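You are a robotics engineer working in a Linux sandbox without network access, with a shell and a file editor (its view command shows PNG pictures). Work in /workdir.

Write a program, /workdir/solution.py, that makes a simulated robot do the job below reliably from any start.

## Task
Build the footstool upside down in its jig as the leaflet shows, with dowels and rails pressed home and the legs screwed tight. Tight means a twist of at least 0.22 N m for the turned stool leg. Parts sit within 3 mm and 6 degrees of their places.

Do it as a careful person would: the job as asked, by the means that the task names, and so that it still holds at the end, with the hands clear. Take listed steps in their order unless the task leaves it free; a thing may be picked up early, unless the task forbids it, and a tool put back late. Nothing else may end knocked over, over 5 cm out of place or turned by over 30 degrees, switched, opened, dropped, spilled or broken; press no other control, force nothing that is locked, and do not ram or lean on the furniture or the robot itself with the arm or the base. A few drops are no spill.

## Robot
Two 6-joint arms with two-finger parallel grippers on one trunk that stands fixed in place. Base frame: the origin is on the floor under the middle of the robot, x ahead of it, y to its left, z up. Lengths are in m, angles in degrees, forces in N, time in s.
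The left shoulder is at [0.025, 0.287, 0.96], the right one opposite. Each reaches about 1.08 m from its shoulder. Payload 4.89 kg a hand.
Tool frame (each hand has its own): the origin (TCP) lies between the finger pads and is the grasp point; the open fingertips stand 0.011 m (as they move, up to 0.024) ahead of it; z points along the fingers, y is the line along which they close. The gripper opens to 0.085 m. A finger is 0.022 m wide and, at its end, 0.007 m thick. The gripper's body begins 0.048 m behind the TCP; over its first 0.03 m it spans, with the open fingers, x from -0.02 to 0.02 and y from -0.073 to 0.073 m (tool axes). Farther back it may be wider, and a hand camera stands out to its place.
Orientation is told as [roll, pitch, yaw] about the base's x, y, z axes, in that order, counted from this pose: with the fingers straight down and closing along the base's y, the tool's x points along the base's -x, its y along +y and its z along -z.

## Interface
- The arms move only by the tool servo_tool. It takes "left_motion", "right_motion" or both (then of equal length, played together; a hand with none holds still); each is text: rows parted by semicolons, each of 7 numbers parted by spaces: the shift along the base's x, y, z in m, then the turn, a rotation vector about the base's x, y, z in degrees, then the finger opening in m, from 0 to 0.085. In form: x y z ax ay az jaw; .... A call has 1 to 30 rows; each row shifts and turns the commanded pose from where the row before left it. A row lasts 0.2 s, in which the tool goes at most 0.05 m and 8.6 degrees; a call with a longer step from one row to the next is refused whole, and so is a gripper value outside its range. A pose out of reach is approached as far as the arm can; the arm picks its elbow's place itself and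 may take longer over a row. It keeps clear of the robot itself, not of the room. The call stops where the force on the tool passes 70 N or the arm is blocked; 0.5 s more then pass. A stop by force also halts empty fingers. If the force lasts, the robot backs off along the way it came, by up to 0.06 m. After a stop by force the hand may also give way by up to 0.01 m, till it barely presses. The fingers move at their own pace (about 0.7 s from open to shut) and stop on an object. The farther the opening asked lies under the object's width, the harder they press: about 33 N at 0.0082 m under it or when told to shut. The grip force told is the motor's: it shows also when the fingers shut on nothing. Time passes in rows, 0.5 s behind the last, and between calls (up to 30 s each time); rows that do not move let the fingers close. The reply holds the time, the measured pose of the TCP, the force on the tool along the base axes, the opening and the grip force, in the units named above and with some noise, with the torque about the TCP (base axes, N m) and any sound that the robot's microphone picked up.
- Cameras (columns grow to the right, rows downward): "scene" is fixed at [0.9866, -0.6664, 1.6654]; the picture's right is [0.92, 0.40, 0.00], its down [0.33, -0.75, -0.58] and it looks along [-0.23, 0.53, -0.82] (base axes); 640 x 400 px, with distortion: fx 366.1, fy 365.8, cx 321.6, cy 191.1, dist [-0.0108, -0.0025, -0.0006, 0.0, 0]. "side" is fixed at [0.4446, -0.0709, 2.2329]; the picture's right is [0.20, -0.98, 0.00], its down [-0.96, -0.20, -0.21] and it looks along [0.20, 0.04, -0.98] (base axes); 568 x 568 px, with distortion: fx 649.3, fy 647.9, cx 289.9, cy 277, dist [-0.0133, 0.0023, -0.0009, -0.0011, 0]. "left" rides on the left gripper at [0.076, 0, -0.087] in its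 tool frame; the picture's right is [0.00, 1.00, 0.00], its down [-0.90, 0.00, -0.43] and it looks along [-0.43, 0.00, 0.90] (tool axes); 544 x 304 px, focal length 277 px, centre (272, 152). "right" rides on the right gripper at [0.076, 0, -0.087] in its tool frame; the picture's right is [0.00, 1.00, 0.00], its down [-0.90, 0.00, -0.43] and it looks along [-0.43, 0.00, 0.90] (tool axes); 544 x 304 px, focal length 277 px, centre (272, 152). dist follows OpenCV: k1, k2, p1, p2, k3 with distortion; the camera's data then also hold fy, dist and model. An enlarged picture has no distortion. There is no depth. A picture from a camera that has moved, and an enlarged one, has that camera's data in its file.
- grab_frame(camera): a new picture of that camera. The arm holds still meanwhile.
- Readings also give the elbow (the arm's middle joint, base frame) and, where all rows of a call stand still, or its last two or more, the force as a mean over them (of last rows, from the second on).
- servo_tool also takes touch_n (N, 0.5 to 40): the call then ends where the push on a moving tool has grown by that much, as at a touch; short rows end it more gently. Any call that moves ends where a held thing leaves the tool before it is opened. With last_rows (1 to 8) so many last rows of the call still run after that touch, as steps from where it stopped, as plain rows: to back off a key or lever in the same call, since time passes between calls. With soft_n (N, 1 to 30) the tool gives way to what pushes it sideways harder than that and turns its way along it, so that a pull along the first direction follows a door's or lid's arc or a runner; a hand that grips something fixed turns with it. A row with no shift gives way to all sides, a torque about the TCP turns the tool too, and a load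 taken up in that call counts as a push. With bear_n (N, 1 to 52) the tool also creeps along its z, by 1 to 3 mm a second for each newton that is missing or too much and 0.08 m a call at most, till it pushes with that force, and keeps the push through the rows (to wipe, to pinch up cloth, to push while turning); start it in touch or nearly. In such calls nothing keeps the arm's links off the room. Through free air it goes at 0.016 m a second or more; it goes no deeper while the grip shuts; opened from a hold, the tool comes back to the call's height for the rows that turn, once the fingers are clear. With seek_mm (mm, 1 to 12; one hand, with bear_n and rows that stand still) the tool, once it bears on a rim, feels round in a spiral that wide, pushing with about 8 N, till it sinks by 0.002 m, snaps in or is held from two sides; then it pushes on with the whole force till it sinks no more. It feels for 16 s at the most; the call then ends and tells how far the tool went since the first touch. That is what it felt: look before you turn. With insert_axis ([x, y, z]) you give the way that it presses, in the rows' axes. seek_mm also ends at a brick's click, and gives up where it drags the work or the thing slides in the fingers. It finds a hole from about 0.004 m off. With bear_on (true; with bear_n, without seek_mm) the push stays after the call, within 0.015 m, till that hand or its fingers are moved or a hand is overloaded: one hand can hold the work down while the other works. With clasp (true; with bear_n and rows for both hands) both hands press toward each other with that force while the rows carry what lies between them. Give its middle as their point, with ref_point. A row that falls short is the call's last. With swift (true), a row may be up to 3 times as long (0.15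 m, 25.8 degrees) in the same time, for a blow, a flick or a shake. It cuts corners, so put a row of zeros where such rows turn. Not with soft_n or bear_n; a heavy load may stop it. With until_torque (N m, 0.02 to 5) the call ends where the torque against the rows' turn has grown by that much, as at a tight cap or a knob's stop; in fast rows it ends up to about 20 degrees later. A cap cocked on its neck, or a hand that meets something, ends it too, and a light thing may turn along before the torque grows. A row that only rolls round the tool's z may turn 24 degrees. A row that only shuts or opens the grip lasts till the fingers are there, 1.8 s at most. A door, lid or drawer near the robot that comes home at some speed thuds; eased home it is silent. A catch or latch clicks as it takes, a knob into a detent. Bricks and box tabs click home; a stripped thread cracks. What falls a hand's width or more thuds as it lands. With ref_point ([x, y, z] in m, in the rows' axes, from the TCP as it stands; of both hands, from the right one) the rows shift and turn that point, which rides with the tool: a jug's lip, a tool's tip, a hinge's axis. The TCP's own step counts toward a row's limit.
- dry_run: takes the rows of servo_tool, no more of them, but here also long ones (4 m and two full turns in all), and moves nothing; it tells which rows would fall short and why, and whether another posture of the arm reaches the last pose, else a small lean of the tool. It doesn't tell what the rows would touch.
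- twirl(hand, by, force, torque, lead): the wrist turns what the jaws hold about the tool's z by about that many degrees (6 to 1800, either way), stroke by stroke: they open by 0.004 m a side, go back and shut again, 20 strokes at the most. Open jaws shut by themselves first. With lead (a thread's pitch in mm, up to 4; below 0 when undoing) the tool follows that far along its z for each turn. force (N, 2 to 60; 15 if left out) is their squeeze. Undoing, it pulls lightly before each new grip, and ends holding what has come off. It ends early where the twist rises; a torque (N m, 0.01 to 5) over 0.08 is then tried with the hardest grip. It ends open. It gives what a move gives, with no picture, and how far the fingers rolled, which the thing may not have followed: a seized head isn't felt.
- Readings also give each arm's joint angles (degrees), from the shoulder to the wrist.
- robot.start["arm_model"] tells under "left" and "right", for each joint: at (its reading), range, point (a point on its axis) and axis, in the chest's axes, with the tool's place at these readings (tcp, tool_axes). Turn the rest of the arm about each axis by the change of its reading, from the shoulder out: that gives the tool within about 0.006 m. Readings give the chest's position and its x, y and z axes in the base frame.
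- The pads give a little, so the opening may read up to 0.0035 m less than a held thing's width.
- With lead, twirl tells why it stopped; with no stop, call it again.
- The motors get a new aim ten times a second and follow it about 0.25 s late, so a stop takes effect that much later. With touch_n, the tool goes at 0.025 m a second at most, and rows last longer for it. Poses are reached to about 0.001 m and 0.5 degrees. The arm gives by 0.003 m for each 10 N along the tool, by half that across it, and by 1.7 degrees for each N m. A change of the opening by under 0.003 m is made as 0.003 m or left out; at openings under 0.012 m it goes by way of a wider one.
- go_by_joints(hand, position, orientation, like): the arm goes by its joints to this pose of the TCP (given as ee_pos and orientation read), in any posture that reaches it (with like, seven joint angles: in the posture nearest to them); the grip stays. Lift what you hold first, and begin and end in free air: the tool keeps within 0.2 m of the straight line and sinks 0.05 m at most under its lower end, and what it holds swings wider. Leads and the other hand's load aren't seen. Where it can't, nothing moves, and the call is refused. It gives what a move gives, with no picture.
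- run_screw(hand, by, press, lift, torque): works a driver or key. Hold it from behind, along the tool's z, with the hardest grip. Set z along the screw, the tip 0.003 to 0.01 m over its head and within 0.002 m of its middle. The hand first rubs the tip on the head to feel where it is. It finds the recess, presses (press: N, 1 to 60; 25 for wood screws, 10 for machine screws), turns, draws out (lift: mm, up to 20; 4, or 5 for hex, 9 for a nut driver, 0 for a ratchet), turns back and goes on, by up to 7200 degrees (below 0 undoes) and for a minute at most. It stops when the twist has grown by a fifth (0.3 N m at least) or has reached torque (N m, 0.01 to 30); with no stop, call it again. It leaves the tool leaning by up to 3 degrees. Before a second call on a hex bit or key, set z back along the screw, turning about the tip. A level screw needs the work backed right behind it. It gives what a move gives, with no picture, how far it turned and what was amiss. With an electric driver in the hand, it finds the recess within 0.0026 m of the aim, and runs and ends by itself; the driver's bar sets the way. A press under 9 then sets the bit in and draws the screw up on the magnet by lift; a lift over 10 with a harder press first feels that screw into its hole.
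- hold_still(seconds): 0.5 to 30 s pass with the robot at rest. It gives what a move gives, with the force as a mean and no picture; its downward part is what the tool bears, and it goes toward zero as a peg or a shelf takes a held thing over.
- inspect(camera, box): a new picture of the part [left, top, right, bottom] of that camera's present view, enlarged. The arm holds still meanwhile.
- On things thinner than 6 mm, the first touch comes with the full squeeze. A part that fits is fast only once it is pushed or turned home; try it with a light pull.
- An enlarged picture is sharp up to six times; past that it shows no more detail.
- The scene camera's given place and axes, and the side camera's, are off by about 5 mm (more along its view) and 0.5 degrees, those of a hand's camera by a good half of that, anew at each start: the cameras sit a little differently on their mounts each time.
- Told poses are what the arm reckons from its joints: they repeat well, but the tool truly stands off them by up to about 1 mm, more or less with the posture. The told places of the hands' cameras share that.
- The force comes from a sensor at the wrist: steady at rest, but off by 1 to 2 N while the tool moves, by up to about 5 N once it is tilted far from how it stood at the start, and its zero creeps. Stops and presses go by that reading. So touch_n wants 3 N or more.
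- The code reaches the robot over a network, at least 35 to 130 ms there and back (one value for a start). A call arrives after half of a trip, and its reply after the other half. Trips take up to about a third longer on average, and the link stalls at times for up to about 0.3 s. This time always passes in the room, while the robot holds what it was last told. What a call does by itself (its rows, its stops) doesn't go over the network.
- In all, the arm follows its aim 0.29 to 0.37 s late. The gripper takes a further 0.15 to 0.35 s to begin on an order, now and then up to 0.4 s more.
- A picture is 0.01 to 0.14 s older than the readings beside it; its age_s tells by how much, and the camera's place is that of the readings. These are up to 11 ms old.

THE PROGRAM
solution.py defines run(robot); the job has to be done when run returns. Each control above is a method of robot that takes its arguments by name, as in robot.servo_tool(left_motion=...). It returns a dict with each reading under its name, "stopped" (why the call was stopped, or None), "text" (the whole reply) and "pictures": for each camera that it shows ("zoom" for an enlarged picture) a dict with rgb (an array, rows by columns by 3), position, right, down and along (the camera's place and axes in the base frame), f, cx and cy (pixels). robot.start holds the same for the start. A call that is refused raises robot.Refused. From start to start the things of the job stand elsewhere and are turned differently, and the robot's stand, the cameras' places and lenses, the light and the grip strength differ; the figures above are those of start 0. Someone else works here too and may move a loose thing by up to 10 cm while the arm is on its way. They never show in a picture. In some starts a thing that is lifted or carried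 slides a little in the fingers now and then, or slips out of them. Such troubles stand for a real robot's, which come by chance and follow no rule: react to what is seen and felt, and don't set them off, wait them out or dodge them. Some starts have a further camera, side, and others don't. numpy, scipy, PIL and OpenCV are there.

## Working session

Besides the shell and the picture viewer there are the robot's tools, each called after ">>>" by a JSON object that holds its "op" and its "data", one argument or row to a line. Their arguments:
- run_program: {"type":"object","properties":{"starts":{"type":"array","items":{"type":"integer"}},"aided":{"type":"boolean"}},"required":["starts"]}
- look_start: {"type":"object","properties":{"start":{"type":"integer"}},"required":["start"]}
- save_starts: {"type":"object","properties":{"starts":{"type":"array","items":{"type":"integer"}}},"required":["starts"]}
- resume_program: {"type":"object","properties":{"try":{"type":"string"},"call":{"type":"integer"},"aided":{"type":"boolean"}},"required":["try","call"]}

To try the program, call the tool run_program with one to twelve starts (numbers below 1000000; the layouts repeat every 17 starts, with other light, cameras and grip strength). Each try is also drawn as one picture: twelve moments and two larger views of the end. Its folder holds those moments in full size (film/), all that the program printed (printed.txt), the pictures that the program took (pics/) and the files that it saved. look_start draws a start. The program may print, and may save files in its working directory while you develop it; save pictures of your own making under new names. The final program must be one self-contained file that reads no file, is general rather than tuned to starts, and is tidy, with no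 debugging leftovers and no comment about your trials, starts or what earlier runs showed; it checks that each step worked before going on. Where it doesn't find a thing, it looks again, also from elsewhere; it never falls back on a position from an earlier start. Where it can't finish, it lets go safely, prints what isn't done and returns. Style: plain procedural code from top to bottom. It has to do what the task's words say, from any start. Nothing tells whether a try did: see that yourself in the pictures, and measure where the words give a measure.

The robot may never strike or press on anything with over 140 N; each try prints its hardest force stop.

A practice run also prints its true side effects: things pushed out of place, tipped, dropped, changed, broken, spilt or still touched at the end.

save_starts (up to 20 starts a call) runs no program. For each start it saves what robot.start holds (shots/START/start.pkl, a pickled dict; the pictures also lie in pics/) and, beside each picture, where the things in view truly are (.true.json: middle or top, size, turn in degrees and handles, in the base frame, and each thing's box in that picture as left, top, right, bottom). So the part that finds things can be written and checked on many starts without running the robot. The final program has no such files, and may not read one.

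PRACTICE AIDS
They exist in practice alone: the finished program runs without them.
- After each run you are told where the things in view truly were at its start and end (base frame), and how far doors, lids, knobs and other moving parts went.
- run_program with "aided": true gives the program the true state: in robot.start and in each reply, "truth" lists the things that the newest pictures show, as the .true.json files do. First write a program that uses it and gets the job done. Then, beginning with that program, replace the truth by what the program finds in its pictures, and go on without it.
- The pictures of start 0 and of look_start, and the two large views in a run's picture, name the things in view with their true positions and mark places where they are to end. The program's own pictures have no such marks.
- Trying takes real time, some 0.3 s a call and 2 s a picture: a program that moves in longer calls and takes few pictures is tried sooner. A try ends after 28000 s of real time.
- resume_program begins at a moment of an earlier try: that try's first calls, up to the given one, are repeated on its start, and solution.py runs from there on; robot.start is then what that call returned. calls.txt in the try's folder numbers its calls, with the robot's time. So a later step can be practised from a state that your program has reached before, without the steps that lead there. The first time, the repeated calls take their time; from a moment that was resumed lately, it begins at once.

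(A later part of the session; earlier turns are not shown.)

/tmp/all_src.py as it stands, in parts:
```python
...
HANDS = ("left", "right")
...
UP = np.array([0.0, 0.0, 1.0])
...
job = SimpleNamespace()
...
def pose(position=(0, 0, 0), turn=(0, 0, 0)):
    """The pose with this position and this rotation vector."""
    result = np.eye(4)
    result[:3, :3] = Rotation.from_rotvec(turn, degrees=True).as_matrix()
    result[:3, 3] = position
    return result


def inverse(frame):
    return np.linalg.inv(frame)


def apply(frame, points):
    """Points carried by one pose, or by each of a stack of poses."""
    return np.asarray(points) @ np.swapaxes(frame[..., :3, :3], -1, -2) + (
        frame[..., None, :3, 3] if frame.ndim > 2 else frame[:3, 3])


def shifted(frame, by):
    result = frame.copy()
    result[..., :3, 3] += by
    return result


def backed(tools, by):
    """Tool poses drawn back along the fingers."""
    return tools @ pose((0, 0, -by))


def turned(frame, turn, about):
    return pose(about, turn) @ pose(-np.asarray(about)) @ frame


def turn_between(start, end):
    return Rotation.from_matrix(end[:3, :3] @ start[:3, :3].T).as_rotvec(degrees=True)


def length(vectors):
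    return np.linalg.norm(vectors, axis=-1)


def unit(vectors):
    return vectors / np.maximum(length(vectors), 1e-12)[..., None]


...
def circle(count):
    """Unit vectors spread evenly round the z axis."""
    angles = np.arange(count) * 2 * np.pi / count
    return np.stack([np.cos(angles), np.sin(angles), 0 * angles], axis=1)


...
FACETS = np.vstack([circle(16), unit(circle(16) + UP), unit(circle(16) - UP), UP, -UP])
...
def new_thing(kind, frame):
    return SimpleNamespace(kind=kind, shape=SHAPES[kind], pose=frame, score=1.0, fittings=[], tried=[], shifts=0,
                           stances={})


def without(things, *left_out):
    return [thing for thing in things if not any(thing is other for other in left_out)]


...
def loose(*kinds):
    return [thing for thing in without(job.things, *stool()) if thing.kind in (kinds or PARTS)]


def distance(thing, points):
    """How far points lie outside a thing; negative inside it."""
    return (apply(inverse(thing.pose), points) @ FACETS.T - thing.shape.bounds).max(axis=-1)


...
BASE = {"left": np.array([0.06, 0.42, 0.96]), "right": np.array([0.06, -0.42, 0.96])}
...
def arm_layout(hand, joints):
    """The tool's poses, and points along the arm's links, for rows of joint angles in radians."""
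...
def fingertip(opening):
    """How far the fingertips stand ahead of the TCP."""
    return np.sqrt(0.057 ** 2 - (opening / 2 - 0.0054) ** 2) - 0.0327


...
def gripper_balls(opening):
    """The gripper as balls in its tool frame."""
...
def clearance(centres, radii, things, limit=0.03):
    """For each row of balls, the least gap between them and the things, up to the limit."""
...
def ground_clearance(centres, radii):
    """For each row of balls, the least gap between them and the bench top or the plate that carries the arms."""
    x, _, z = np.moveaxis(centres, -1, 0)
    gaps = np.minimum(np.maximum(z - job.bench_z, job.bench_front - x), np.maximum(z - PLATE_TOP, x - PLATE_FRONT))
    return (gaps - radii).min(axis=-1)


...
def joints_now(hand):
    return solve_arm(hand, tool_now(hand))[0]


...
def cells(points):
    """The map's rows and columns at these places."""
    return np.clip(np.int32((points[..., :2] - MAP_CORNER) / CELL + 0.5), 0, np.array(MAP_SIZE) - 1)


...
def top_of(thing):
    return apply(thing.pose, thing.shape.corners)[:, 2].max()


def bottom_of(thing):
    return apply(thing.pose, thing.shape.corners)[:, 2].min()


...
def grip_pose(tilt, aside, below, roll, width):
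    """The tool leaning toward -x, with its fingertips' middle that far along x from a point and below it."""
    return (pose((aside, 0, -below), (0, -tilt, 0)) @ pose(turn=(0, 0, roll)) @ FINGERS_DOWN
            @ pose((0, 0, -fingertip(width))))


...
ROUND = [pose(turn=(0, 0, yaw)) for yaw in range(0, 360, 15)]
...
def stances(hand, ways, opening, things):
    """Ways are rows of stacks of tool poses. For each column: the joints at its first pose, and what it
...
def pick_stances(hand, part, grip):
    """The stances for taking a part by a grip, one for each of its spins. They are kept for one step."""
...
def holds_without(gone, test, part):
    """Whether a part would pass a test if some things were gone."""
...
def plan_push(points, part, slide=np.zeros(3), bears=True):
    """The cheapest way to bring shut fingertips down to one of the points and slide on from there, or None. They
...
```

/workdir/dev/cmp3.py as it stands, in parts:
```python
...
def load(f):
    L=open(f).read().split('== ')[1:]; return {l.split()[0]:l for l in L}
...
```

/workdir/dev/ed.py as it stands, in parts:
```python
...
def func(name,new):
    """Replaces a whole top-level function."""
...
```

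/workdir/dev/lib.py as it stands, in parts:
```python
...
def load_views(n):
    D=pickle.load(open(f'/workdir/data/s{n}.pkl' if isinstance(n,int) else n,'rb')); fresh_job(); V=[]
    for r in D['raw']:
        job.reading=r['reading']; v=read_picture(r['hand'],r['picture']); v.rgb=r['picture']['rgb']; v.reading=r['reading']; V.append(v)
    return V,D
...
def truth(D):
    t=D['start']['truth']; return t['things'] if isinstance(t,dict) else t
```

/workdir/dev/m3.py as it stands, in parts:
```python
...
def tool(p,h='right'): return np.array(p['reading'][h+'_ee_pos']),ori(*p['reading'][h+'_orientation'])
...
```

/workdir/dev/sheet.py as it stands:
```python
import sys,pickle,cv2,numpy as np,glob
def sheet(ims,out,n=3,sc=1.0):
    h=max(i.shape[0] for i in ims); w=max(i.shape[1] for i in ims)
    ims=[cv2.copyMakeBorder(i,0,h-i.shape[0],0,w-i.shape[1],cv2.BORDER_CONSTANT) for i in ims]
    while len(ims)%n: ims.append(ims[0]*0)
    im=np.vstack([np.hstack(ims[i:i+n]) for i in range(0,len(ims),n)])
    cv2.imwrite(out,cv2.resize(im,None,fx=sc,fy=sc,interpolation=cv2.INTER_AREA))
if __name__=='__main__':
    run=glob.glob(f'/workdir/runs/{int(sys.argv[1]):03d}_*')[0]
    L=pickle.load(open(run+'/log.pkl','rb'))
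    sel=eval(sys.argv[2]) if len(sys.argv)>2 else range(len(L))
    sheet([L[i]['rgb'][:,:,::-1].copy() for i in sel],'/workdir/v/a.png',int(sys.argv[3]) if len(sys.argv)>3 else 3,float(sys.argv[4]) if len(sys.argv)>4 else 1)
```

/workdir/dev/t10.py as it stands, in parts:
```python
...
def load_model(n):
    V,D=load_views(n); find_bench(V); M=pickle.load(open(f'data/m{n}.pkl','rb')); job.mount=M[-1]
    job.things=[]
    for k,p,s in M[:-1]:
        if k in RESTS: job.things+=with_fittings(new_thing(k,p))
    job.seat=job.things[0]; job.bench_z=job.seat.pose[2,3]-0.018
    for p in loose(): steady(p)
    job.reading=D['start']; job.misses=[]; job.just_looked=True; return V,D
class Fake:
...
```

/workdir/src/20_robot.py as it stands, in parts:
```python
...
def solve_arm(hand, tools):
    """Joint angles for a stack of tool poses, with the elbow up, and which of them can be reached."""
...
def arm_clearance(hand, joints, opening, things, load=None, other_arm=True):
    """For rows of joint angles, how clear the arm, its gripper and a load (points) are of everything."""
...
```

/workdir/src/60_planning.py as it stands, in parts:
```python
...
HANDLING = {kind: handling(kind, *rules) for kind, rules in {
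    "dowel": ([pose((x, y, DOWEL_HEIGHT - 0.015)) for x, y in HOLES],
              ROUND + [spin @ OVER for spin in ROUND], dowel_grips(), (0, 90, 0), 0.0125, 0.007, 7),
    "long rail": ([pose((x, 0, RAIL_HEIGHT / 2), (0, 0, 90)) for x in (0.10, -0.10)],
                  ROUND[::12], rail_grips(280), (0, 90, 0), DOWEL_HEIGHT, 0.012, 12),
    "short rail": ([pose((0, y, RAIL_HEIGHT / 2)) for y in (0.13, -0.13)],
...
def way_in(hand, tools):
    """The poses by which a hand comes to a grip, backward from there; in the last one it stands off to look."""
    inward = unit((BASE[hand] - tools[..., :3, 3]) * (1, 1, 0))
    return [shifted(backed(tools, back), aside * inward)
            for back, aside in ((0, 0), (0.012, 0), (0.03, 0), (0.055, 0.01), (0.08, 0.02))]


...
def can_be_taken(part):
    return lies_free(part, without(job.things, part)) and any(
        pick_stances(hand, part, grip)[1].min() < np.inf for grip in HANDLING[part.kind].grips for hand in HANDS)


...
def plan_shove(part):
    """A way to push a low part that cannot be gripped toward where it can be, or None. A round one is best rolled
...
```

```bash
cd /workdir && diff data/src_018/60_planning.py src/60_planning.py | head -30; grep -n "JOINT_RANGE =" data/src_018/20_robot.py src/20_robot.py; ls runs | tail -20; cat > dev/d11.py <<'E'
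import sys; sys.path.insert(0,'dev')
from t10 import *
np.set_printoptions(precision=3,suppress=True)
for n in eval(sys.argv[1]):
    V,D=load_model(n); job.robot=Fake(); job.hid=[]; job.unwatched=0
    job.things=without(job.things,*loose('dowel','long rail','short rail'))
    for b in loose('block'):
        if b.pose[0,3]<1.0: continue
        print(n,b.pose[:3,3],b.pose[:3,2],b.pose[:3,1],can_be_taken(b))
        print([ (x.kind,x.pose[:3,3]) for x in job.things if distance(x,b.pose[:3,3])<0.2 and x is not b and x.kind not in('peg','stop','stud')])
        out=[]
        for g in HANDLING['block'].grips:
            for h in HANDS:
                tools = b.pose @ HANDLING['block'].spins @ g.askew @ g.pose
                ways = way_in(h, tools) + [shifted(tools, 0.02 * UP)]
                j,r=solve_arm(h,np.array(ways))
                for k in range(2):
                    if r[:,k].all():
                        gap=arm_clearance(h,j[:,k],g.opening,without(job.things,b),other_arm=False).min()
                        out.append((round(gap*1000,1),round(np.degrees(j[:,k,2].min()),1),round(g.cost,1),g.width,round(np.degrees(np.arccos(-tools[k,2,2])))))
        print(sorted([o for o in out if o[0]>0],key=lambda o:-o[1])[:10])
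        print(plan_shove(b))
E
export OMP_NUM_THREADS=1 OPENBLAS_NUM_THREADS=1; python dev/d11.py "[7,15]"
```

```text
116c116
<     able = reached.all(axis=0) & (bend > 11) & (np.abs(roll).max(axis=0) < 165) & (np.ptp(roll, axis=0) < 60)
---
>     able = reached.all(axis=0) & (bend > 14) & (np.abs(roll).max(axis=0) < 165) & (np.ptp(roll, axis=0) < 60)
285,286c285,287
< def plan_push(points, part, slide=np.zeros(3)):
<     """The cheapest way to push down on one of the points with shut fingertips, and slide on from it; or None."""
---
> def plan_push(points, part, slide=np.zeros(3), bears=True):
>     """The cheapest way to bring shut fingertips down to one of the points and slide on from there, or None. They
>     bear on the part, or else keep clear of it on their way down."""
293c294
<             ways = [shifted(tools, by) for by in (0.025 * UP, 0.012 * UP, 0 * UP, slide / 2, slide)]
---
>             ways = [shifted(tools, by) for by in (0.025 * UP, 0.012 * UP, *np.outer(np.linspace(0, 1, 4), slide))]
297c298,301
<             options.append(SimpleNamespace(cost=costs.min(), hand=hand, tool=tools[costs.argmin()], slide=slide))
---
>             if not bears:
>                 costs += stances(hand, ways[:3], 0.0, [part])[1]
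>             options.append(SimpleNamespace(cost=costs.min(), hand=hand, tool=tools[costs.argmin()], slide=slide,
>                                            bears=bears))
302,304c306,308
< def plan_drag(part):
<     """A way to slide a part that cannot be gripped toward where it can be; or None. The slanting push has to bear
<     inside its foot, or it tips over. A round one rolls at half the fingers' pace, and only a short way at a time."""
---
> def plan_shove(part):
>     """A way to push a low part that cannot be gripped toward where it can be, or None. A round one is best rolled
>     from above, a short way at a time; otherwise the fingertips go down behind it."""
data/src_018/20_robot.py:6:JOINT_RANGE = np.radians([[-100, -85, 7, 15, 25, -171], [100, 108, 158, 255, 155, 171]])
src/20_robot.py:7:JOINT_RANGE = np.radians([[-100, -85, 7, 15, 25, -171], [100, 108, 158, 255, 155, 171]])
017_start0
017_start10
017_start11
017_start12
017_start14
017_start15
017_start16
017_start3
017_start4
017_start5
017_start7
017_start8
018_start14
018_start15
018_start2
018_start3
018_start4
018_start5
018_start6
018_start7
7 [ 1.096 -0.163  0.756] [-0. -0.  1.] [0.946 0.324 0.   ] False
[('leaflet', array([1.114, 0.158, 0.874])), ('leg holder', array([ 0.827, -0.27 ,  0.747])), ('dowel holder', array([ 0.925, -0.129,  0.752]))]
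[]
None
15 [ 1.074 -0.252  0.756] [-0. -0.  1.] [-0.998 -0.057 -0.   ] False
[('leaflet', array([1.11 , 0.063, 0.874])), ('leg holder', array([ 0.827, -0.37 ,  0.749])), ('dowel holder', array([ 0.915, -0.225,  0.752])), ('leg', array([ 1.026, -0.342,  0.815])), ('leg', array([ 0.975, -0.421,  0.815]))]
[]
None
```

```bash
cd /workdir && cat > dev/d11.py <<'E'
import sys; sys.path.insert(0,'dev')
from t10 import *
np.set_printoptions(precision=3,suppress=True)
for n in eval(sys.argv[1]):
    V,D=load_model(n); job.robot=Fake(); job.hid=[]; job.unwatched=0
    job.things=without(job.things,*loose('dowel','long rail','short rail'))
    for b in loose('block'):
        if b.pose[0,3]<1.0: continue
        print(n,b.pose[:3,3],b.pose[:3,2],b.pose[:3,1],can_be_taken(b),job.bench_front)
        out=[]
        for g in HANDLING['block'].grips:
            for h in HANDS:
                tools = b.pose @ HANDLING['block'].spins @ g.askew @ g.pose
                ways = way_in(h, tools) + [shifted(tools, 0.02 * UP)]
                j,r=solve_arm(h,np.array(ways))
                for k in range(2):
                    if r[:,k].all():
                        gaps=[(round(1000*arm_clearance(h,j[:,k],g.opening,[t],other_arm=False).min(),1),t.kind) for t in without(job.things,b)]
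                        g0=round(1000*arm_clearance(h,j[:,k],g.opening,[],other_arm=False).min(),1)
                        _,c,rad=arm_layout(h,j[:,k])
                        out.append((g0,round(1000*ground_clearance(c,rad+0.008).min(),1),min(gaps),round(np.degrees(j[:,k,2].min()),1),round(g.cost,1),g.width,round(np.degrees(np.arccos(-tools[k,2,2])))))
        for o in sorted(out,key=lambda o:-o[2][0])[:10]: print(*o)
E
export OMP_NUM_THREADS=1 OPENBLAS_NUM_THREADS=1; python dev/d11.py "[7,15]"; grep -n "pick .*block(1" runs/017_start7/dbg.txt runs/018_start15/dbg.txt runs/017_start15/dbg.txt | cut -c1-260
```

```text
7 [ 1.096 -0.163  0.756] [-0. -0.  1.] [0.946 0.324 0.   ] False 0.579
-81.2 -81.2 (np.float64(-81.2), 'block') 23.3 8.5 0.031 72
-81.2 -81.2 (np.float64(-81.2), 'block') 23.3 8.5 0.031 72
-81.2 -81.2 (np.float64(-81.2), 'block') 23.3 8.8 0.031 72
-81.2 -81.2 (np.float64(-81.2), 'block') 23.3 8.8 0.031 72
-82.0 -82.0 (np.float64(-82.0), 'block') 7.6 8.5 0.031 73
-82.0 -82.0 (np.float64(-82.0), 'block') 7.6 8.8 0.031 73
-82.6 -82.6 (np.float64(-82.6), 'block') 16.0 9.5 0.031 72
-82.6 -82.6 (np.float64(-82.6), 'block') 16.0 9.5 0.031 72
-82.6 -82.6 (np.float64(-82.6), 'block') 16.0 9.8 0.031 72
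-82.6 -82.6 (np.float64(-82.6), 'block') 16.0 9.8 0.031 72
15 [ 1.074 -0.252  0.756] [-0. -0.  1.] [-0.998 -0.057 -0.   ] False 0.5820000000000001
5.2 47.0 (np.float64(-30.0), 'leg') 18.0 5.5 0.06 31
5.2 47.0 (np.float64(-30.0), 'leg') 18.0 5.8 0.06 31
2.5 47.0 (np.float64(-38.0), 'leg') 31.8 6.2 0.06 46
2.5 47.0 (np.float64(-38.0), 'leg') 31.8 6.6 0.06 46
0.9 18.7 (np.float64(-38.0), 'leg') 32.6 6.8 0.06 55
-9.0 18.7 (np.float64(-38.0), 'leg') 32.6 7.0 0.06 55
6.2 28.2 (np.float64(-43.1), 'leg') 28.2 4.8 0.06 55
-9.1 28.2 (np.float64(-43.1), 'leg') 28.2 5.0 0.06 55
7.7 47.0 (np.float64(-43.3), 'leg') 25.0 4.2 0.06 45
7.7 47.0 (np.float64(-43.3), 'leg') 25.0 4.6 0.06 45
runs/018_start15/dbg.txt:1177:[693 t=1416 cpu=149] pick right block(1070.5,-253.1,755.5) z[-0.  0.  1.] truth(1071.0,-252.0,756.0) tilt 0 yaw 93.0 grip(cost 5.5 tilt 30 p(-22.4,8.2,14.7) lean 8) cost 9.1 goal (790.5,48.8,773.5)
runs/017_start15/dbg.txt:1147:[690 t=1621 cpu=124] pick right block(1070.7,-253.7,755.5) z[-0.  0.  1.] truth(1071.0,-252.0,756.0) tilt 0 yaw 93.0 grip(cost 5.5 tilt 30 p(-22.4,8.2,14.7) lean 8) cost 9.1 goal (791.0,49.0,773.3)
```

```bash
cd /workdir && grep -n "block" runs/017_start7/dbg.txt | grep -E "^[0-9]+: +block|pick|drag|put_down" | head -30 | cut -c1-250; echo; grep -E "^ +block" runs/018_start7/dbg.txt | head -8 | cut -c1-200; grep -n "drag" runs/017_start7/dbg.txt | head; python - <<'E'
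import sys; sys.path.insert(0,'/workdir/dev')
from lib import *
V,D=load_views(7)
for t in truth(D):
    if 'block' in t['name']: print(t)
E
```

```text
45:   block(663.6,-63.9,755.4) z[-0.  0.  1.] truth(664.0,-64.0,756.0) tilt 0 yaw -29.0
46:   block(836.3,-133.4,755.4) z[-0.  0.  1.] truth(836.0,-134.0,756.0) tilt 0 yaw -76.0
47:   block(1099.3,-162.8,755.4) z[-0. -0.  1.] truth(1099.0,-163.0,756.0) tilt 0 yaw -71.0
48:   block(916.9,-402.2,755.4) z[ 0. -0.  1.] truth(916.0,-403.0,756.0) tilt 0 yaw 157.0
917:[585 t=1271 cpu=89] pick left block(662.1,-66.2,755.4) z[0. 0. 1.] truth(664.0,-64.0,756.0) tilt 0 yaw -29.0 grip(cost 0.0 tilt 0 p(-0.0,3.3,26.5) lean 0) cost 1.2 goal (860.8,249.6,772.9)
928:[593 t=1298 cpu=89] pick TROUBLE the fingers did not close on the block
949:   block(835.4,-132.6,755.4) z[0. 0. 1.] truth(836.0,-134.0,756.0) tilt 0 yaw -76.0
950:   block(661.1,-150.8,755.4) z[-0. -0.  1.] truth(661.0,-152.0,756.0) tilt 0 yaw -29.0
952:[604 t=1327 cpu=90] pick left block(661.1,-150.8,755.4) z[-0. -0.  1.] truth(661.0,-152.0,756.0) tilt 0 yaw -29.0 grip(cost 0.0 tilt 0 p(-0.0,3.3,26.5) lean 0) cost 1.3 goal (861.8,249.4,773.4)
1008:[631 t=1388 cpu=91] pick right block(835.4,-132.6,755.4) z[0. 0. 1.] truth(836.0,-134.0,756.0) tilt 0 yaw -76.0 grip(cost 1.0 tilt 15 p(-6.0,3.3,25.7) lean 0) cost 3.3 goal (720.7,249.0,773.3)
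1071:[662 t=1460 cpu=93] pick right block(915.1,-403.3,755.4) z[0. 0. 1.] truth(916.0,-403.0,756.0) tilt 0 yaw 157.0 grip(cost 1.0 tilt 15 p(6.0,3.3,25.7) lean 0) cost 3.2 goal (860.3,49.6,772.9)

   block(663.6,-64.0,755.8) z[-0. -0.  1.] truth(664.0,-64.0,756.0) tilt 0 yaw -29.0
   block(836.2,-133.5,755.8) z[-0.  0.  1.] truth(836.0,-134.0,756.0) tilt 0 yaw -76.0
   block(1099.2,-162.8,755.8) z[-0.  0.  1.] truth(1099.0,-163.0,756.0) tilt 0 yaw -71.0
   block(916.8,-402.2,755.8) z[ 0. -0.  1.] truth(916.0,-403.0,756.0) tilt 0 yaw 157.0
   block(916.6,-400.7,755.8) z[ 0. -0.  1.] truth(916.0,-403.0,756.0) tilt 0 yaw 157.0
   block(916.6,-402.3,755.8) z[ 0. -0.  1.] truth(916.0,-403.0,756.0) tilt 0 yaw 157.0
   block(662.4,-64.9,755.8) z[ 0. -0.  1.] truth(664.0,-64.0,756.0) tilt 0 yaw -29.0
   block(663.1,-64.0,755.8) z[-0.  0.  1.] truth(664.0,-64.0,756.0) tilt 0 yaw -29.0
1152:[699 t=1554 cpu=104] drag right (1089.0,-197.9,794.4) z[ 0.6824  0.394  -0.6157] slide (-70.7,-70.7,0.0)
{'name': 'bored corner block', 'centre': [0.664, -0.064, 0.756], 'size': [0.084, 0.035, 0.031], 'yaw': -29.0, 'tilt': 0, 'foot_top_z': [0.74, 0.771]}
{'name': 'bored corner block', 'centre': [0.916, -0.403, 0.756], 'size': [0.084, 0.035, 0.031], 'yaw': 157.0, 'tilt': 0, 'foot_top_z': [0.74, 0.771]}
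{'name': 'bored corner block', 'centre': [1.099, -0.163, 0.756], 'size': [0.084, 0.035, 0.031], 'yaw': -71.0, 'tilt': 0, 'foot_top_z': [0.74, 0.771]}
{'name': 'bored corner block', 'centre': [0.836, -0.134, 0.756], 'size': [0.084, 0.035, 0.031], 'yaw': -76.0, 'tilt': 0, 'foot_top_z': [0.74, 0.771]}
```

```bash
cd /workdir && ls shots/7 shots/7/pics 2>/dev/null; ls runs/017_start7 | head; cat dev/lg.sh
```

```text
shots/7:
pics
start.pkl

shots/7/pics:
000_left.json
000_left.png
000_left.true.json
000_right.json
000_right.png
000_right.true.json
000_scene.json
000_scene.png
000_scene.true.json
000_side.json
000_side.png
000_side.true.json
calls.txt
dbg.txt
film
film.png
pics
printed.txt
rec
solution.py
state
#!/bin/bash
# lg.sh RUN FROM TO [extra grep -v]
awk -v a=${2:-0} -v b=${3:-99999} '/^\[/{split(substr($1,2),x," "); c=x[1]+0} c>=a && c<=b' /workdir/runs/$1/dbg.txt | grep -v "~ servo_tool [a-z]* {} *  p" | grep -v "fit -> \|find_in_hand $\|height_in $\|has_changed $\| park \|${4:-zzzz}" | sed -e 's/; the commanded pose now lies.*tool got//' -e 's/the force on the tool changed by as much as was asked/touch/' -e 's/ cpu=[0-9]*//' -e 's/~ servo_tool/~/' -e 's/stopped in //' -e 's/ (\(left\|right\) hand)//' | cut -c1-${W:-200}
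```

```bash
cd /workdir && W=230 dev/lg.sh 017_start7 699 735 | head -40; grep -n "drag" runs/018_start*/dbg.txt runs/017_start*/dbg.txt | cut -c1-200; sed -n '/^def drag/,/^def put_down/p' runs/017_start7/solution.py; sed -n '/^def plan_drag/,/^def plan_strokes/p' data/src_018/60_planning.py
```

```text
[699 t=1554] stand_aside -> True
[699 t=1554] === STEP {'dowel': 8, 'long rail': 2, 'short rail': 2, 'block': 3, 'leg': 0}
[699 t=1554] stand_aside ['block']
[699 t=1554] stand_aside -> False
[699 t=1554] stand_aside []
[699 t=1554] stand_aside -> False
[699 t=1554] drag right (1089.0,-197.9,794.4) z[ 0.6824  0.394  -0.6157] slide (-70.7,-70.7,0.0)
[703 t=1568]   ~ right {'touch_n': 4} STOP:row 11: touch  p (1089.5,-197.3,794.6) F (-0.6,-2.1,0.6) M [ 0.29 -0.15  0.12] w (0.0)
[706 t=1580]   look_again (1089.0,-197.9,794.4)
[716 t=1606]     take_stock 4
[732 t=1645]     take_stock 12
[732 t=1645]       height_in -> (2.6) [7: s0.43 f0.36 n224]
[732 t=1645]   look_again -> missing []
   
[732 t=1645] === STEP {'dowel': 8, 'long rail': 2, 'short rail': 2, 'block': 3, 'leg': 0}
[732 t=1645] press block (0.02, -0.012) 20
[735 t=1658]   ~ right {'touch_n': 20}   p (743.4,43.9,798.3) F (-0.4,-0.1,-0.2) M [ 0.03 -0.05 -0.02] w (0.0)
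runs/018_start4/dbg.txt:891:[603 t=1439 cpu=220] drag left (756.0,84.6,817.0) z[ 0.2588  0.     -0.9659] slide (15.3,-37.0,0.0)
runs/018_start6/dbg.txt:904:[646 t=1662 cpu=388] drag left (735.6,261.6,791.5) z[ 0.  0. -1.] slide (19.5,1.2,0.0)
runs/018_start6/dbg.txt:932:[662 t=1707 cpu=403] drag left (744.4,260.2,792.8) z[ 0. -0. -1.] slide (-3.3,-15.4,0.0)
runs/018_start6/dbg.txt:955:[675 t=1749 cpu=411] drag left (743.6,257.8,792.8) z[ 0. -0. -1.] slide (-3.4,-15.4,0.0)
runs/018_start6/dbg.txt:978:[688 t=1782 cpu=418] drag left (745.3,259.2,792.8) z[ 0. -0. -1.] slide (-3.3,-15.5,0.0)
runs/018_start6/dbg.txt:1001:[701 t=1816 cpu=426] drag left (745.1,258.2,792.8) z[ 0. -0. -1.] slide (-3.6,-15.2,0.0)
runs/018_start6/dbg.txt:1024:[714 t=1850 cpu=433] drag left (744.9,256.9,792.8) z[ 0. -0. -1.] slide (-3.4,-15.4,0.0)
runs/018_start6/dbg.txt:1047:[727 t=1884 cpu=440] drag left (744.5,256.2,792.8) z[ 0. -0. -1.] slide (-3.3,-15.5,0.0)
runs/018_start6/dbg.txt:1141:[800 t=2112 cpu=537] drag right (853.6,24.8,794.8) z[ 0.2588  0.     -0.9659] slide (1.4,-100.0,0.0)
runs/017_start7/dbg.txt:1152:[699 t=1554 cpu=104] drag right (1089.0,-197.9,794.4) z[ 0.6824  0.394  -0.6157] slide (-70.7,-70.7,0.0)
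def drag(push):
    """Slides a part along with a light push of the shut fingertips on its top, and looks where it went."""
    job.opening[push.hand] = 0.0
    travel(push.hand, shifted(push.tool, 0.025 * UP), 0.03)
    move(push.hand, shifted(push.tool, 0.006 * UP), 0.005)
    lower(push.hand, shifted(push.tool, -0.005 * UP), 4)
    pressing = shifted(tool_now(push.hand), -0.002 * UP)
    send(push.hand, steps_through([tool_now(push.hand), pressing, shifted(pressing, push.slide)], 0.0025) + still(1))
    move(push.hand, shifted(tool_now(push.hand), 0.03 * UP), 0.007)
    look_again(push.tool[:3, 3])


def put_down(goal):
def plan_drag(part):
    """A way to slide a part that cannot be gripped toward where it can be; or None. The slanting push has to bear
    inside its foot, or it tips over. A round one rolls at half the fingers' pace, and only a short way at a time."""
    others, middle, axis = without(job.things, part), part.pose[:3, 3], part.pose[:3, 2]
    core, rolls = apply(part.pose, part.shape.core), len(part.shape.profile) and abs(axis[2]) < 0.7
    if rolls:
        points = [middle + height * axis + radius * UP for height, radius, _, _ in part.shape.profile[4:-4:3]]
    else:
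        points = [np.append(0.9 * point[:2] + 0.1 * middle[:2], point[2] + 0.002)
                  for point in core[core[:, 2] > top_of(part) - 0.005][::2]]
    slides = np.array([far * way for far in (0.015, 0.025, 0.04, 0.06, 0.1) for way in circle(16)])
    gaps = np.array([clearance(core + 0.002 * UP + np.linspace(0, 1, 11)[:, None, None] * slide, 0.0, others)
                     for slide in slides])
    far = np.min([length(middle + slides - BASE[hand]) for hand in HANDS], axis=0)
    across = rolls * np.outer(slides @ unit(np.cross(UP, axis)), unit(np.cross(UP, axis)))
    merits = 3 * gaps[:, -1] - 2 * np.maximum(far, 0.9) - 0.3 * length(slides) - 2 * length(across)
    for k in [k for k in np.argsort(-merits) if gaps[k].min() > min(gaps[k, 0], 0.004) - 0.002][:16]:
        moved = new_thing(part.kind, shifted(part.pose, slides[k]))
        if job.inset[tuple(cells(moved.pose[:3, 3]))] > 0.04 and holds_without([part], can_be_taken, moved):
            slide = (slides[k] + across[k]) * 0.008 / max(length(across[k]), 0.008)
            bearings = points + np.ptp(core[:, 2]) * (not rolls) * (0.8 * unit(slide) - UP)
            safe = [points[k] for k in np.argsort(length(bearings - middle)) if distance(part, bearings[k]) < 0.001]
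            push = safe and (plan_push(safe[:3], part, slide) or plan_push(safe, part, slide))
            if push:
                return push
    return None


def plan_strokes(leg, goal):
```

View /workdir/shots/7/pics/000_scene.png

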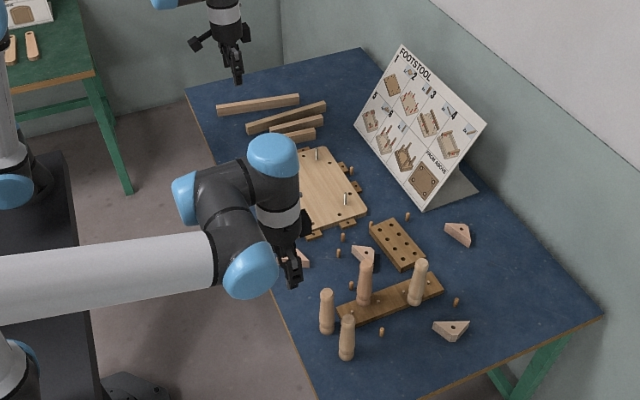

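```bash
cd /workdir && cat > dev/d12.py <<'E'
import sys; sys.path.insert(0,'dev')
from t10 import *
V,D=load_model(7); job.robot=Fake(); job.things=[]
def chart(kind,rest,ds):
    print(kind,rest)
    for d in ds:
        s=''
        for yaw in range(0,360,10):
            az=12; p=BASE['right']+d*np.array([np.cos(np.radians(az)),np.sin(np.radians(az)),0]); p[2]=0
            b=new_thing(kind,pose(p,(0,0,az-90+yaw))@pose(turn=rest)); b.pose[2,3]+=job.bench_z-bottom_of(b)
            ok=[g for g in HANDLING[kind].grips if pick_stances('right',b,g)[1].min()<np.inf]
            s+= '.' if not ok else 'P' if any(g.width==0.035 for g in ok) else 's'
        print(d,s)
chart('block',(0,0,0),(0.98,1.0,1.02,1.04,1.05,1.06,1.07,1.08,1.09))
chart('block',(90,0,0),(0.98,1.0,1.02,1.04,1.06,1.08))
E
export OMP_NUM_THREADS=1 OPENBLAS_NUM_THREADS=1; time python dev/d12.py
```

```text
block (0, 0, 0)
0.98 ssPPPPPPPPPPPPPPPPsPPPPPPPPPPPPPPPPs
1.0 sssPPPPPPPPPPPPPPssssPPPPPPPPPPPPPss
1.02 ssssPPPPPPPPPPPPssssssPPPPPPPPPPPPss
1.04 .ssssPPPPPPPPPPssssssssPPPPPPPPPPsss
1.05 ..sssPPPPPPPPPssss.ssssPPPPPPPPPssss
1.06 ......PPPPPPPPssss..ssssPPPPPPP..s..
1.07 .......PPPPPPssss....ssssPPPPP......
1.08 ............ssss......ssss..........
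1.09 ........................s...........
block (90, 0, 0)
0.98 ssssssssssssssssssssssssssssssssssss
1.0 .sssssssssssssssss.sssssssssssssssss
1.02 ...ssssssssssssss....ssssssssssssss.
1.04 ....ssssssssssss......ssssssssssss..
1.06 .....sssssssss.........sssssssss....
1.08 ...........s.................s......
real	1m4.456s
user	1m4.282s
sys	0m0.144s
```

>>> {"op": "save_starts", "data": {
  "starts": [24,41,58,75,92]
}}

```text
shots/24: start.pkl, pics/000_scene.true.json, pics/000_right.true.json, pics/000_left.true.json, pics/000_side.true.json
shots/41: start.pkl, pics/000_scene.true.json, pics/000_right.true.json, pics/000_left.true.json, pics/000_side.true.json
shots/58: start.pkl, pics/000_scene.true.json, pics/000_right.true.json, pics/000_left.true.json, pics/000_side.true.json
shots/75: start.pkl, pics/000_scene.true.json, pics/000_right.true.json, pics/000_left.true.json, pics/000_side.true.json
shots/92: start.pkl, pics/000_scene.true.json, pics/000_right.true.json, pics/000_left.true.json, pics/000_side.true.json
```

```bash
cd /workdir && python - <<'E'
import json
for n in (7,24,41,58,75,92):
    T=json.load(open(f'shots/{n}/pics/000_scene.true.json'))
    T=T if isinstance(T,list) else T.get('things',T)
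    print(n,[(t['centre'][:2],t['yaw']) for t in T if 'block' in t['name']])
E
```

```text
7 [([0.664, -0.064], -29.0), ([0.916, -0.403], 157.0), ([1.099, -0.163], -71.0), ([0.836, -0.134], -76.0)]
24 [([0.664, -0.064], -29.0), ([0.916, -0.403], 157.0), ([1.099, -0.163], -71.0), ([0.836, -0.134], -76.0)]
41 [([0.664, -0.064], -29.0), ([0.916, -0.403], 157.0), ([1.099, -0.163], -71.0), ([0.836, -0.134], -76.0)]
58 [([0.664, -0.064], -29.0), ([0.916, -0.403], 157.0), ([1.099, -0.163], -71.0), ([0.836, -0.134], -76.0)]
75 [([0.664, -0.064], -29.0), ([0.916, -0.403], 157.0), ([1.099, -0.163], -71.0), ([0.836, -0.134], -76.0)]
92 [([0.664, -0.064], -29.0), ([0.916, -0.403], 157.0), ([1.099, -0.163], -71.0), ([0.836, -0.134], -76.0)]
```

```bash
cd /workdir/dev && cat > e27.py <<'E'
from ed import *
func('plan_shove', '''def pushed(part, push):
    """The poses through which a part slides and turns as the fingers push it, or rolls as they bear on it."""
    if push.bears:
        return np.array([shifted(part.pose, share * push.slide) for share in np.linspace(0, 1, 5)])
    balls, poses, inertia = gripper_balls(0.0), [part.pose], (0.6 * part.shape.radius) ** 2
    for share in np.linspace(0, 1, 80):
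        points, frame = apply(shifted(push.tool, share * push.slide), balls[:, :3]), poses[-1]
        gaps = apply(inverse(frame), points) @ FACETS.T - part.shape.bounds - balls[:, 3:]
        k = gaps.max(axis=1).argmin()
        way = unit(0.3 * unit(push.slide) - unit(frame[:3, :3] @ FACETS[gaps[k].argmax()] * (1, 1, 0)))
        lever = np.cross(points[k] - frame[:3, 3], way)[2]
        give = max(-gaps[k].max(), 0) / (inertia + lever ** 2)
        poses.append(shifted(turned(frame, np.degrees(give * lever) * UP, frame[:3, 3]), give * inertia * way))
    return np.array(poses[::8])


def pushes_along(part, slide):
    """Ways to push a part: a round one is rolled a short way from above; a low one is pushed from behind."""
    middle, axis, way = part.pose[:3, 3], part.pose[:3, 2], unit(slide)
    if len(part.shape.profile) and abs(axis[2]) < 0.2 and abs(way @ axis) < 0.05 and length(slide) < 0.02:
        ridge = [middle + height * axis + radius * UP for height, radius, _, _ in part.shape.profile[4:-4]]
        yield plan_push(ridge[::len(ridge) // 4], part, slide)
    for aside in np.array([0, 0.3, -0.3, 0.6, -0.6])[:5 * (top_of(part) - bottom_of(part) < 0.09)]:
        low = np.append(middle[:2], (middle[2] + bottom_of(part)) / 2) + aside * part.shape.radius * np.cross(UP, way)
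        line = low - np.outer(np.arange(0.2, 0, -0.001), way)
        yield plan_push([line[np.argmax(distance(part, line) < gap)] for gap in (0.011, 0.016)], part,
                        slide + 0.008 * way, False)


def plan_shove(part):
    """A way to push a part that cannot be gripped to where it can be, or None."""
    others, middle, axis = without(job.things, part), part.pose[:3, 3], part.pose[:3, 2]
    ways = apply(pose(turn=np.degrees(np.arctan2(axis[1], axis[0])) * UP), circle(16))
    slides = np.array([far * way for far in (0.015, 0.03, 0.05, 0.08) for way in ways])

    def gaps_at(poses):
        gaps = clearance(apply(poses, part.shape.core) + 0.002 * UP, 0.0, others)
        return gaps[-1] if gaps.min() > min(gaps[0], 0.004) - 0.002 else -np.inf

    gaps = np.array([gaps_at(np.linspace(part.pose, shifted(part.pose, slide), 11)) for slide in slides])
    far = np.min([length(middle + slides - BASE[hand]) for hand in HANDS], axis=0)
    merits = 3 * gaps - 2 * np.maximum(far, 0.9) - 0.3 * length(slides) + 0.1 * (np.abs(slides @ axis) < 0.001)
    for k in [k for k in np.argsort(-merits) if gaps[k] > -np.inf][:32]:
        for push in filter(None, pushes_along(part, slides[k])):
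            poses = pushed(part, push)
            if (gaps_at(poses) > -np.inf and job.inset[tuple(cells(poses[-1, :3, 3]))] > 0.04
                    and holds_without([part], can_be_taken, new_thing(part.kind, poses[-1]))):
                return push
    return None
''')
E
cat ed.py; PYTHONPATH=. python e27.py; cd ..; cat > dev/d13.py <<'E'
import sys; sys.path.insert(0,'dev')
from t10 import *
np.set_printoptions(precision=3,suppress=True)
V,D=load_model(7); job.robot=Fake(); job.hid=[]; job.unwatched=0
job.things=without(job.things,*loose('dowel','long rail','short rail'),*(loose('leg') if len(sys.argv)<2 else []))
b=max(loose('block'),key=lambda b:b.pose[0,3]); job.things=without(job.things,*without(loose('block'),b))
_p=lib.pushed
def az(v): return round(np.degrees(np.arctan2(v[1],v[0])))
def p2(part,push):
    P=_p(part,push); z=push.tool[:3,2]; tip=apply(push.tool,[0,0,0.024])
    print('push tip',tip,'tilt',round(np.degrees(np.arccos(-z[2]))),'az',az(z),'slide',az(push.slide),round(length(push.slide),3),'->',P[-1,:3,3],'far',round(length((P[-1,:3,3]-BASE['right'])[:2]),3),'turn',round(turn_between(P[0],P[-1])[2]))
    return P
lib.pushed=p2
t=time.time(); print(plan_shove(b)); print(time.time()-t)
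E
export OMP_NUM_THREADS=1 OPENBLAS_NUM_THREADS=1; python dev/d13.py
```

```text
import glob
def rep(old,new,count=1):
    hits=[f for f in sorted(glob.glob('/workdir/src/*.py')) if old in open(f).read()]
    assert len(hits)==1,(hits,old[:60])
    s=open(hits[0]).read(); assert count==0 or s.count(old)==count,(s.count(old),old[:60])
    open(hits[0],'w').write(s.replace(old,new))
def func(name,new):
    """Replaces a whole top-level function."""
    import re
    for f in sorted(glob.glob('/workdir/src/*.py')):
        s=open(f).read(); m=re.search(r'^def '+name+r'\(.*?(?=^\S|\Z)',s,re.S|re.M) if '\ndef '+name+'(' in '\n'+s else None
        if m:
            i=m.start(); j=re.compile(r'^[^\s)]',re.M).search(s,s.index('\n',i)+1); j=j.start() if j else len(s)
            open(f,'w').write(s[:i]+(new.strip('\n')+'\n\n\n' if new.strip() else '')+s[j:]); return
    raise KeyError(name)
push tip [ 1.112 -0.216  0.757] tilt 52 az 30 slide 129 0.058 -> [ 1.082 -0.137  0.756] far 1.061 turn -53
push tip [ 1.112 -0.216  0.757] tilt 52 az 30 slide 129 0.038 -> [ 1.088 -0.149  0.756] far 1.063 turn -35
push tip [ 1.112 -0.216  0.757] tilt 52 az 30 slide 129 0.023 -> [ 1.091 -0.154  0.756] far 1.065 turn -20
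push tip [ 1.107 -0.221  0.756] tilt 45 az 15 slide 107 0.023 -> [ 1.095 -0.144  0.756] far 1.071 turn -6
push tip [ 1.133 -0.363  0.757] tilt 52 az 0 slide 107 0.023 -> [ 1.096 -0.163  0.756] far 1.068 turn 0
push tip [ 1.073 -0.109  0.756] tilt 45 az 30 slide -73 0.023 -> [ 1.106 -0.178  0.756] far 1.074 turn 11
push tip [1.019 0.022 0.756] tilt 45 az 15 slide -73 0.023 -> [ 1.096 -0.163  0.756] far 1.068 turn 0
push tip [ 1.107 -0.221  0.756] tilt 45 az 15 slide 107 0.038 -> [ 1.095 -0.13   0.756] far 1.075 turn -13
push tip [ 1.133 -0.363  0.757] tilt 52 az 0 slide 107 0.038 -> [ 1.096 -0.163  0.756] far 1.068 turn 0
push tip [ 1.073 -0.109  0.756] tilt 45 az 30 slide -73 0.038 -> [ 1.114 -0.188  0.756] far 1.08 turn 19
push tip [1.018 0.017 0.756] tilt 45 az -30 slide -73 0.038 -> [ 1.096 -0.163  0.756] far 1.068 turn 0
None
11.305437803268433
```

```bash
cd /workdir/dev && cat > e28.py <<'E'
from ed import *
func('pushes_along','')
func('plan_push','''def push_poses(points):
    """Tool poses that put the shut fingertips' middle or lower edge on one of the points, and what each costs."""
    ways = ((0, 0), (0, 0.008), (15, 0.011), (30, 0.011), (45, 0.011), (52, 0.011))
    tips = [grip_pose(tilt, aside * np.cos(np.radians(tilt)), -aside * np.sin(np.radians(tilt)), roll, 0.0)
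            for tilt, aside in ways for roll in (0, 180)]
    tools = np.array([pose(point) @ spin @ tip for tip in tips for point in points for spin in ROUND])
    return tools, np.repeat([tilt / 15 + 2 * (tilt == 0 < aside) for tilt, aside in ways], len(tools) // len(ways))


def push_stances(hand, tools, slide, things):
    """The stances for coming down to these poses with shut fingers and sliding on from there."""
    ways = [shifted(tools, by) for by in (0.025 * UP, 0.012 * UP, *np.outer(np.linspace(0, 1, 1 + 5 * any(slide)), slide))]
    return stances(hand, ways + [backed(ways[0], by) for by in (0.02, 0.04)], 0.0, things)


def plan_push(points, part, slide=np.zeros(3)):
    """The cheapest way to bear on one of the points of a part and to slide on from there, or None."""
    tools, own_costs = push_poses(points)
    options = []
    for hand in HANDS:
        joints, costs = push_stances(hand, tools, slide, without(job.things, part))
        costs += own_costs + 0.5 * length(joints - joints_now(hand))
        options.append(SimpleNamespace(cost=costs.min(), hand=hand, tool=tools[costs.argmin()], slide=slide, bears=True))
    best = min(options, key=lambda option: option.cost)
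    return best if best.cost < np.inf else None
''')
func('pushed','''def pushed(part, tool, slide):
    """The poses through which a part slides and turns on the bench as shut fingers push against it."""
    balls, poses, inertia = gripper_balls(0.0), [part.pose], (0.6 * part.shape.radius) ** 2
    balls = balls[apply(tool, balls[:, :3])[:, 2] - balls[:, 3] < top_of(part)]
    for share in np.linspace(0, 1, 60):
        points, frame = apply(shifted(tool, share * slide), balls[:, :3]), poses[-1]
        gaps = apply(inverse(frame), points) @ FACETS.T - part.shape.bounds - balls[:, 3:]
        k = gaps.max(axis=1).argmin()
        normal = -unit(frame[:3, :3] @ FACETS[gaps[k].argmax()] * (1, 1, 0))
        arm, tangent = (points[k] - frame[:3, 3]) * (1, 1, 0), np.cross(UP, normal)
        sticking = inertia * slide + arm * (arm @ slide)
        force = normal + np.clip(sticking @ tangent / max(sticking @ normal, 1e-12), -0.4, 0.4) * tangent
        torque = np.cross(arm, force)
        give = max(-gaps[k].max(), 0) / max(inertia + torque @ np.cross(arm, normal), inertia)
        poses.append(shifted(turned(frame, np.degrees(give * torque), frame[:3, 3]), give * inertia * force))
    return np.array(poses[::6])


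def rolls_of(part):
    """Ways to roll a lying round part a little from above, with the poses that it goes through."""
    middle, axis = part.pose[:3, 3], part.pose[:3, 2]
    ridge = [middle + height * axis + radius * UP for height, radius, _, _ in part.shape.profile[4:-4]]
    for side in (1, -1) if ridge and abs(axis[2]) < 0.2 else ():
        push = plan_push(ridge[::len(ridge) // 4], part, 0.016 * side * unit(np.cross(UP, axis)))
        if push:
            yield push, np.linspace(part.pose, shifted(part.pose, push.slide), 5)


def side_pushes(part):
    """Ways, drawn at random, to push a low part from beside it, with the poses that it goes through."""
    low = np.append(part.pose[:2, 3], (part.pose[2, 3] + bottom_of(part)) / 2)
    lines = low + circle(24)[:, None] * np.arange(0, 0.2, 0.001)[:, None]
    points = [line[np.argmax(distance(part, line) > gap)] for line in lines for gap in (0.011, 0.015)]
    tools, own_costs = push_poses(points)
    for hand in HANDS if top_of(part) - bottom_of(part) < 0.09 else ():
        costs = own_costs + push_stances(hand, tools, np.zeros(3), job.things)[1]
        for k in job.chance.choice(np.flatnonzero(costs < np.inf), 250 * (costs.min() < np.inf)):
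            toward = unit((low - apply(tools[k], fingertip(0.0) * UP)) * (1, 1, 0))
            slide = job.chance.uniform(0.02, 0.09) * apply(pose(turn=job.chance.uniform(-75, 75) * UP), toward)
            if push_stances(hand, tools[k:k + 1], slide, without(job.things, part))[1][0] < np.inf:
                yield (SimpleNamespace(cost=costs[k] + 5, hand=hand, tool=tools[k], slide=slide, bears=False),
                       pushed(part, tools[k], slide))
''')
func('plan_shove','''def plan_shove(part):
    """A way to push a part that cannot be gripped to where it can be, or None."""
    options = []
    for push, poses in (*rolls_of(part), *side_pushes(part)):
        gaps = clearance(apply(poses, part.shape.core) + 0.002 * UP, 0.0, without(job.things, part))
        if gaps.min() > min(gaps[0], 0.004) - 0.002 and job.inset[tuple(cells(poses[-1, :3, 3]))] > 0.04:
            far = min(length(poses[-1, :3, 3] - base) for base in BASE.values())
            options.append((4 * max(far, 0.9) - gaps[-1] + 0.1 * length(push.slide) + 0.01 * push.cost, push, poses[-1]))
    return next((push for _, push, end in sorted(options, key=lambda option: option[0])[:30]
                 if holds_without([part], can_be_taken, new_thing(part.kind, end))), None)
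''')
E
PYTHONPATH=. python e28.py; cd ..; cat > dev/d13.py <<'E'
import sys; sys.path.insert(0,'dev')
from t10 import *
np.set_printoptions(precision=3,suppress=True)
V,D=load_model(7); job.robot=Fake(); job.hid=[]; job.unwatched=0
job.things=without(job.things,*loose('dowel','long rail','short rail'),*(loose('leg') if len(sys.argv)<2 else []))
b=max(loose('block'),key=lambda b:b.pose[0,3]); job.things=without(job.things,*without(loose('block'),b))
def az(v): return round(np.degrees(np.arctan2(v[1],v[0])))
def show(push,P):
    z=push.tool[:3,2]; tip=apply(push.tool,[0,0,0.024])
    print('push tip',tip,'tilt',round(np.degrees(np.arccos(-z[2]))),'az',az(z),'slide',az(push.slide),round(length(push.slide),3),'->',P[-1,:3,3],'far',round(length((P[-1,:3,3]-BASE['right'])[:2]),3),'turn',round(turn_between(P[0],P[-1])[2]))
t=time.time(); O=list(side_pushes(b)); print(len(O),time.time()-t)
for push,P in sorted(O,key=lambda o:length(o[1][-1,:3,3]-BASE['right']))[:10]: show(push,P)
for k in range(3):
    t=time.time(); p=plan_shove(b); print(time.time()-t)
    if p: show(p,pushed(b,p.tool,p.slide))
E
export OMP_NUM_THREADS=1 OPENBLAS_NUM_THREADS=1; python dev/d13.py; python dev/d13.py legs
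```

```text
80 2.281435251235962
push tip [ 1.104 -0.221  0.756] tilt 45 az 15 slide 150 0.062 -> [ 1.084 -0.149  0.756] far 1.059 turn -44
push tip [ 1.103 -0.219  0.756] tilt 45 az 30 slide 155 0.042 -> [ 1.087 -0.154  0.756] far 1.061 turn -31
push tip [ 1.073 -0.108  0.756] tilt 45 az 30 slide -117 0.045 -> [ 1.098 -0.177  0.756] far 1.066 turn 31
push tip [ 1.104 -0.221  0.756] tilt 45 az 15 slide 139 0.036 -> [ 1.091 -0.146  0.756] far 1.066 turn -24
push tip [ 1.073 -0.108  0.756] tilt 45 az 30 slide -114 0.062 -> [ 1.099 -0.181  0.756] far 1.066 turn 41
push tip [ 1.088 -0.211  0.757] tilt 52 az 30 slide 122 0.088 -> [ 1.096 -0.163  0.756] far 1.068 turn 0
push tip [ 1.061 -0.123  0.757] tilt 52 az -15 slide -102 0.037 -> [ 1.096 -0.163  0.756] far 1.068 turn 0
push tip [ 1.059 -0.117  0.757] tilt 52 az 45 slide -99 0.089 -> [ 1.096 -0.163  0.756] far 1.068 turn 0
push tip [ 1.087 -0.209  0.757] tilt 52 az 45 slide 124 0.087 -> [ 1.096 -0.163  0.756] far 1.068 turn 0
push tip [ 1.059 -0.117  0.757] tilt 52 az 45 slide -117 0.084 -> [ 1.096 -0.163  0.756] far 1.068 turn 0
9.333952903747559
8.975172519683838
9.020716428756714
0 0.26400208473205566
0.23744773864746094
0.23767495155334473
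0.23280906677246094
```

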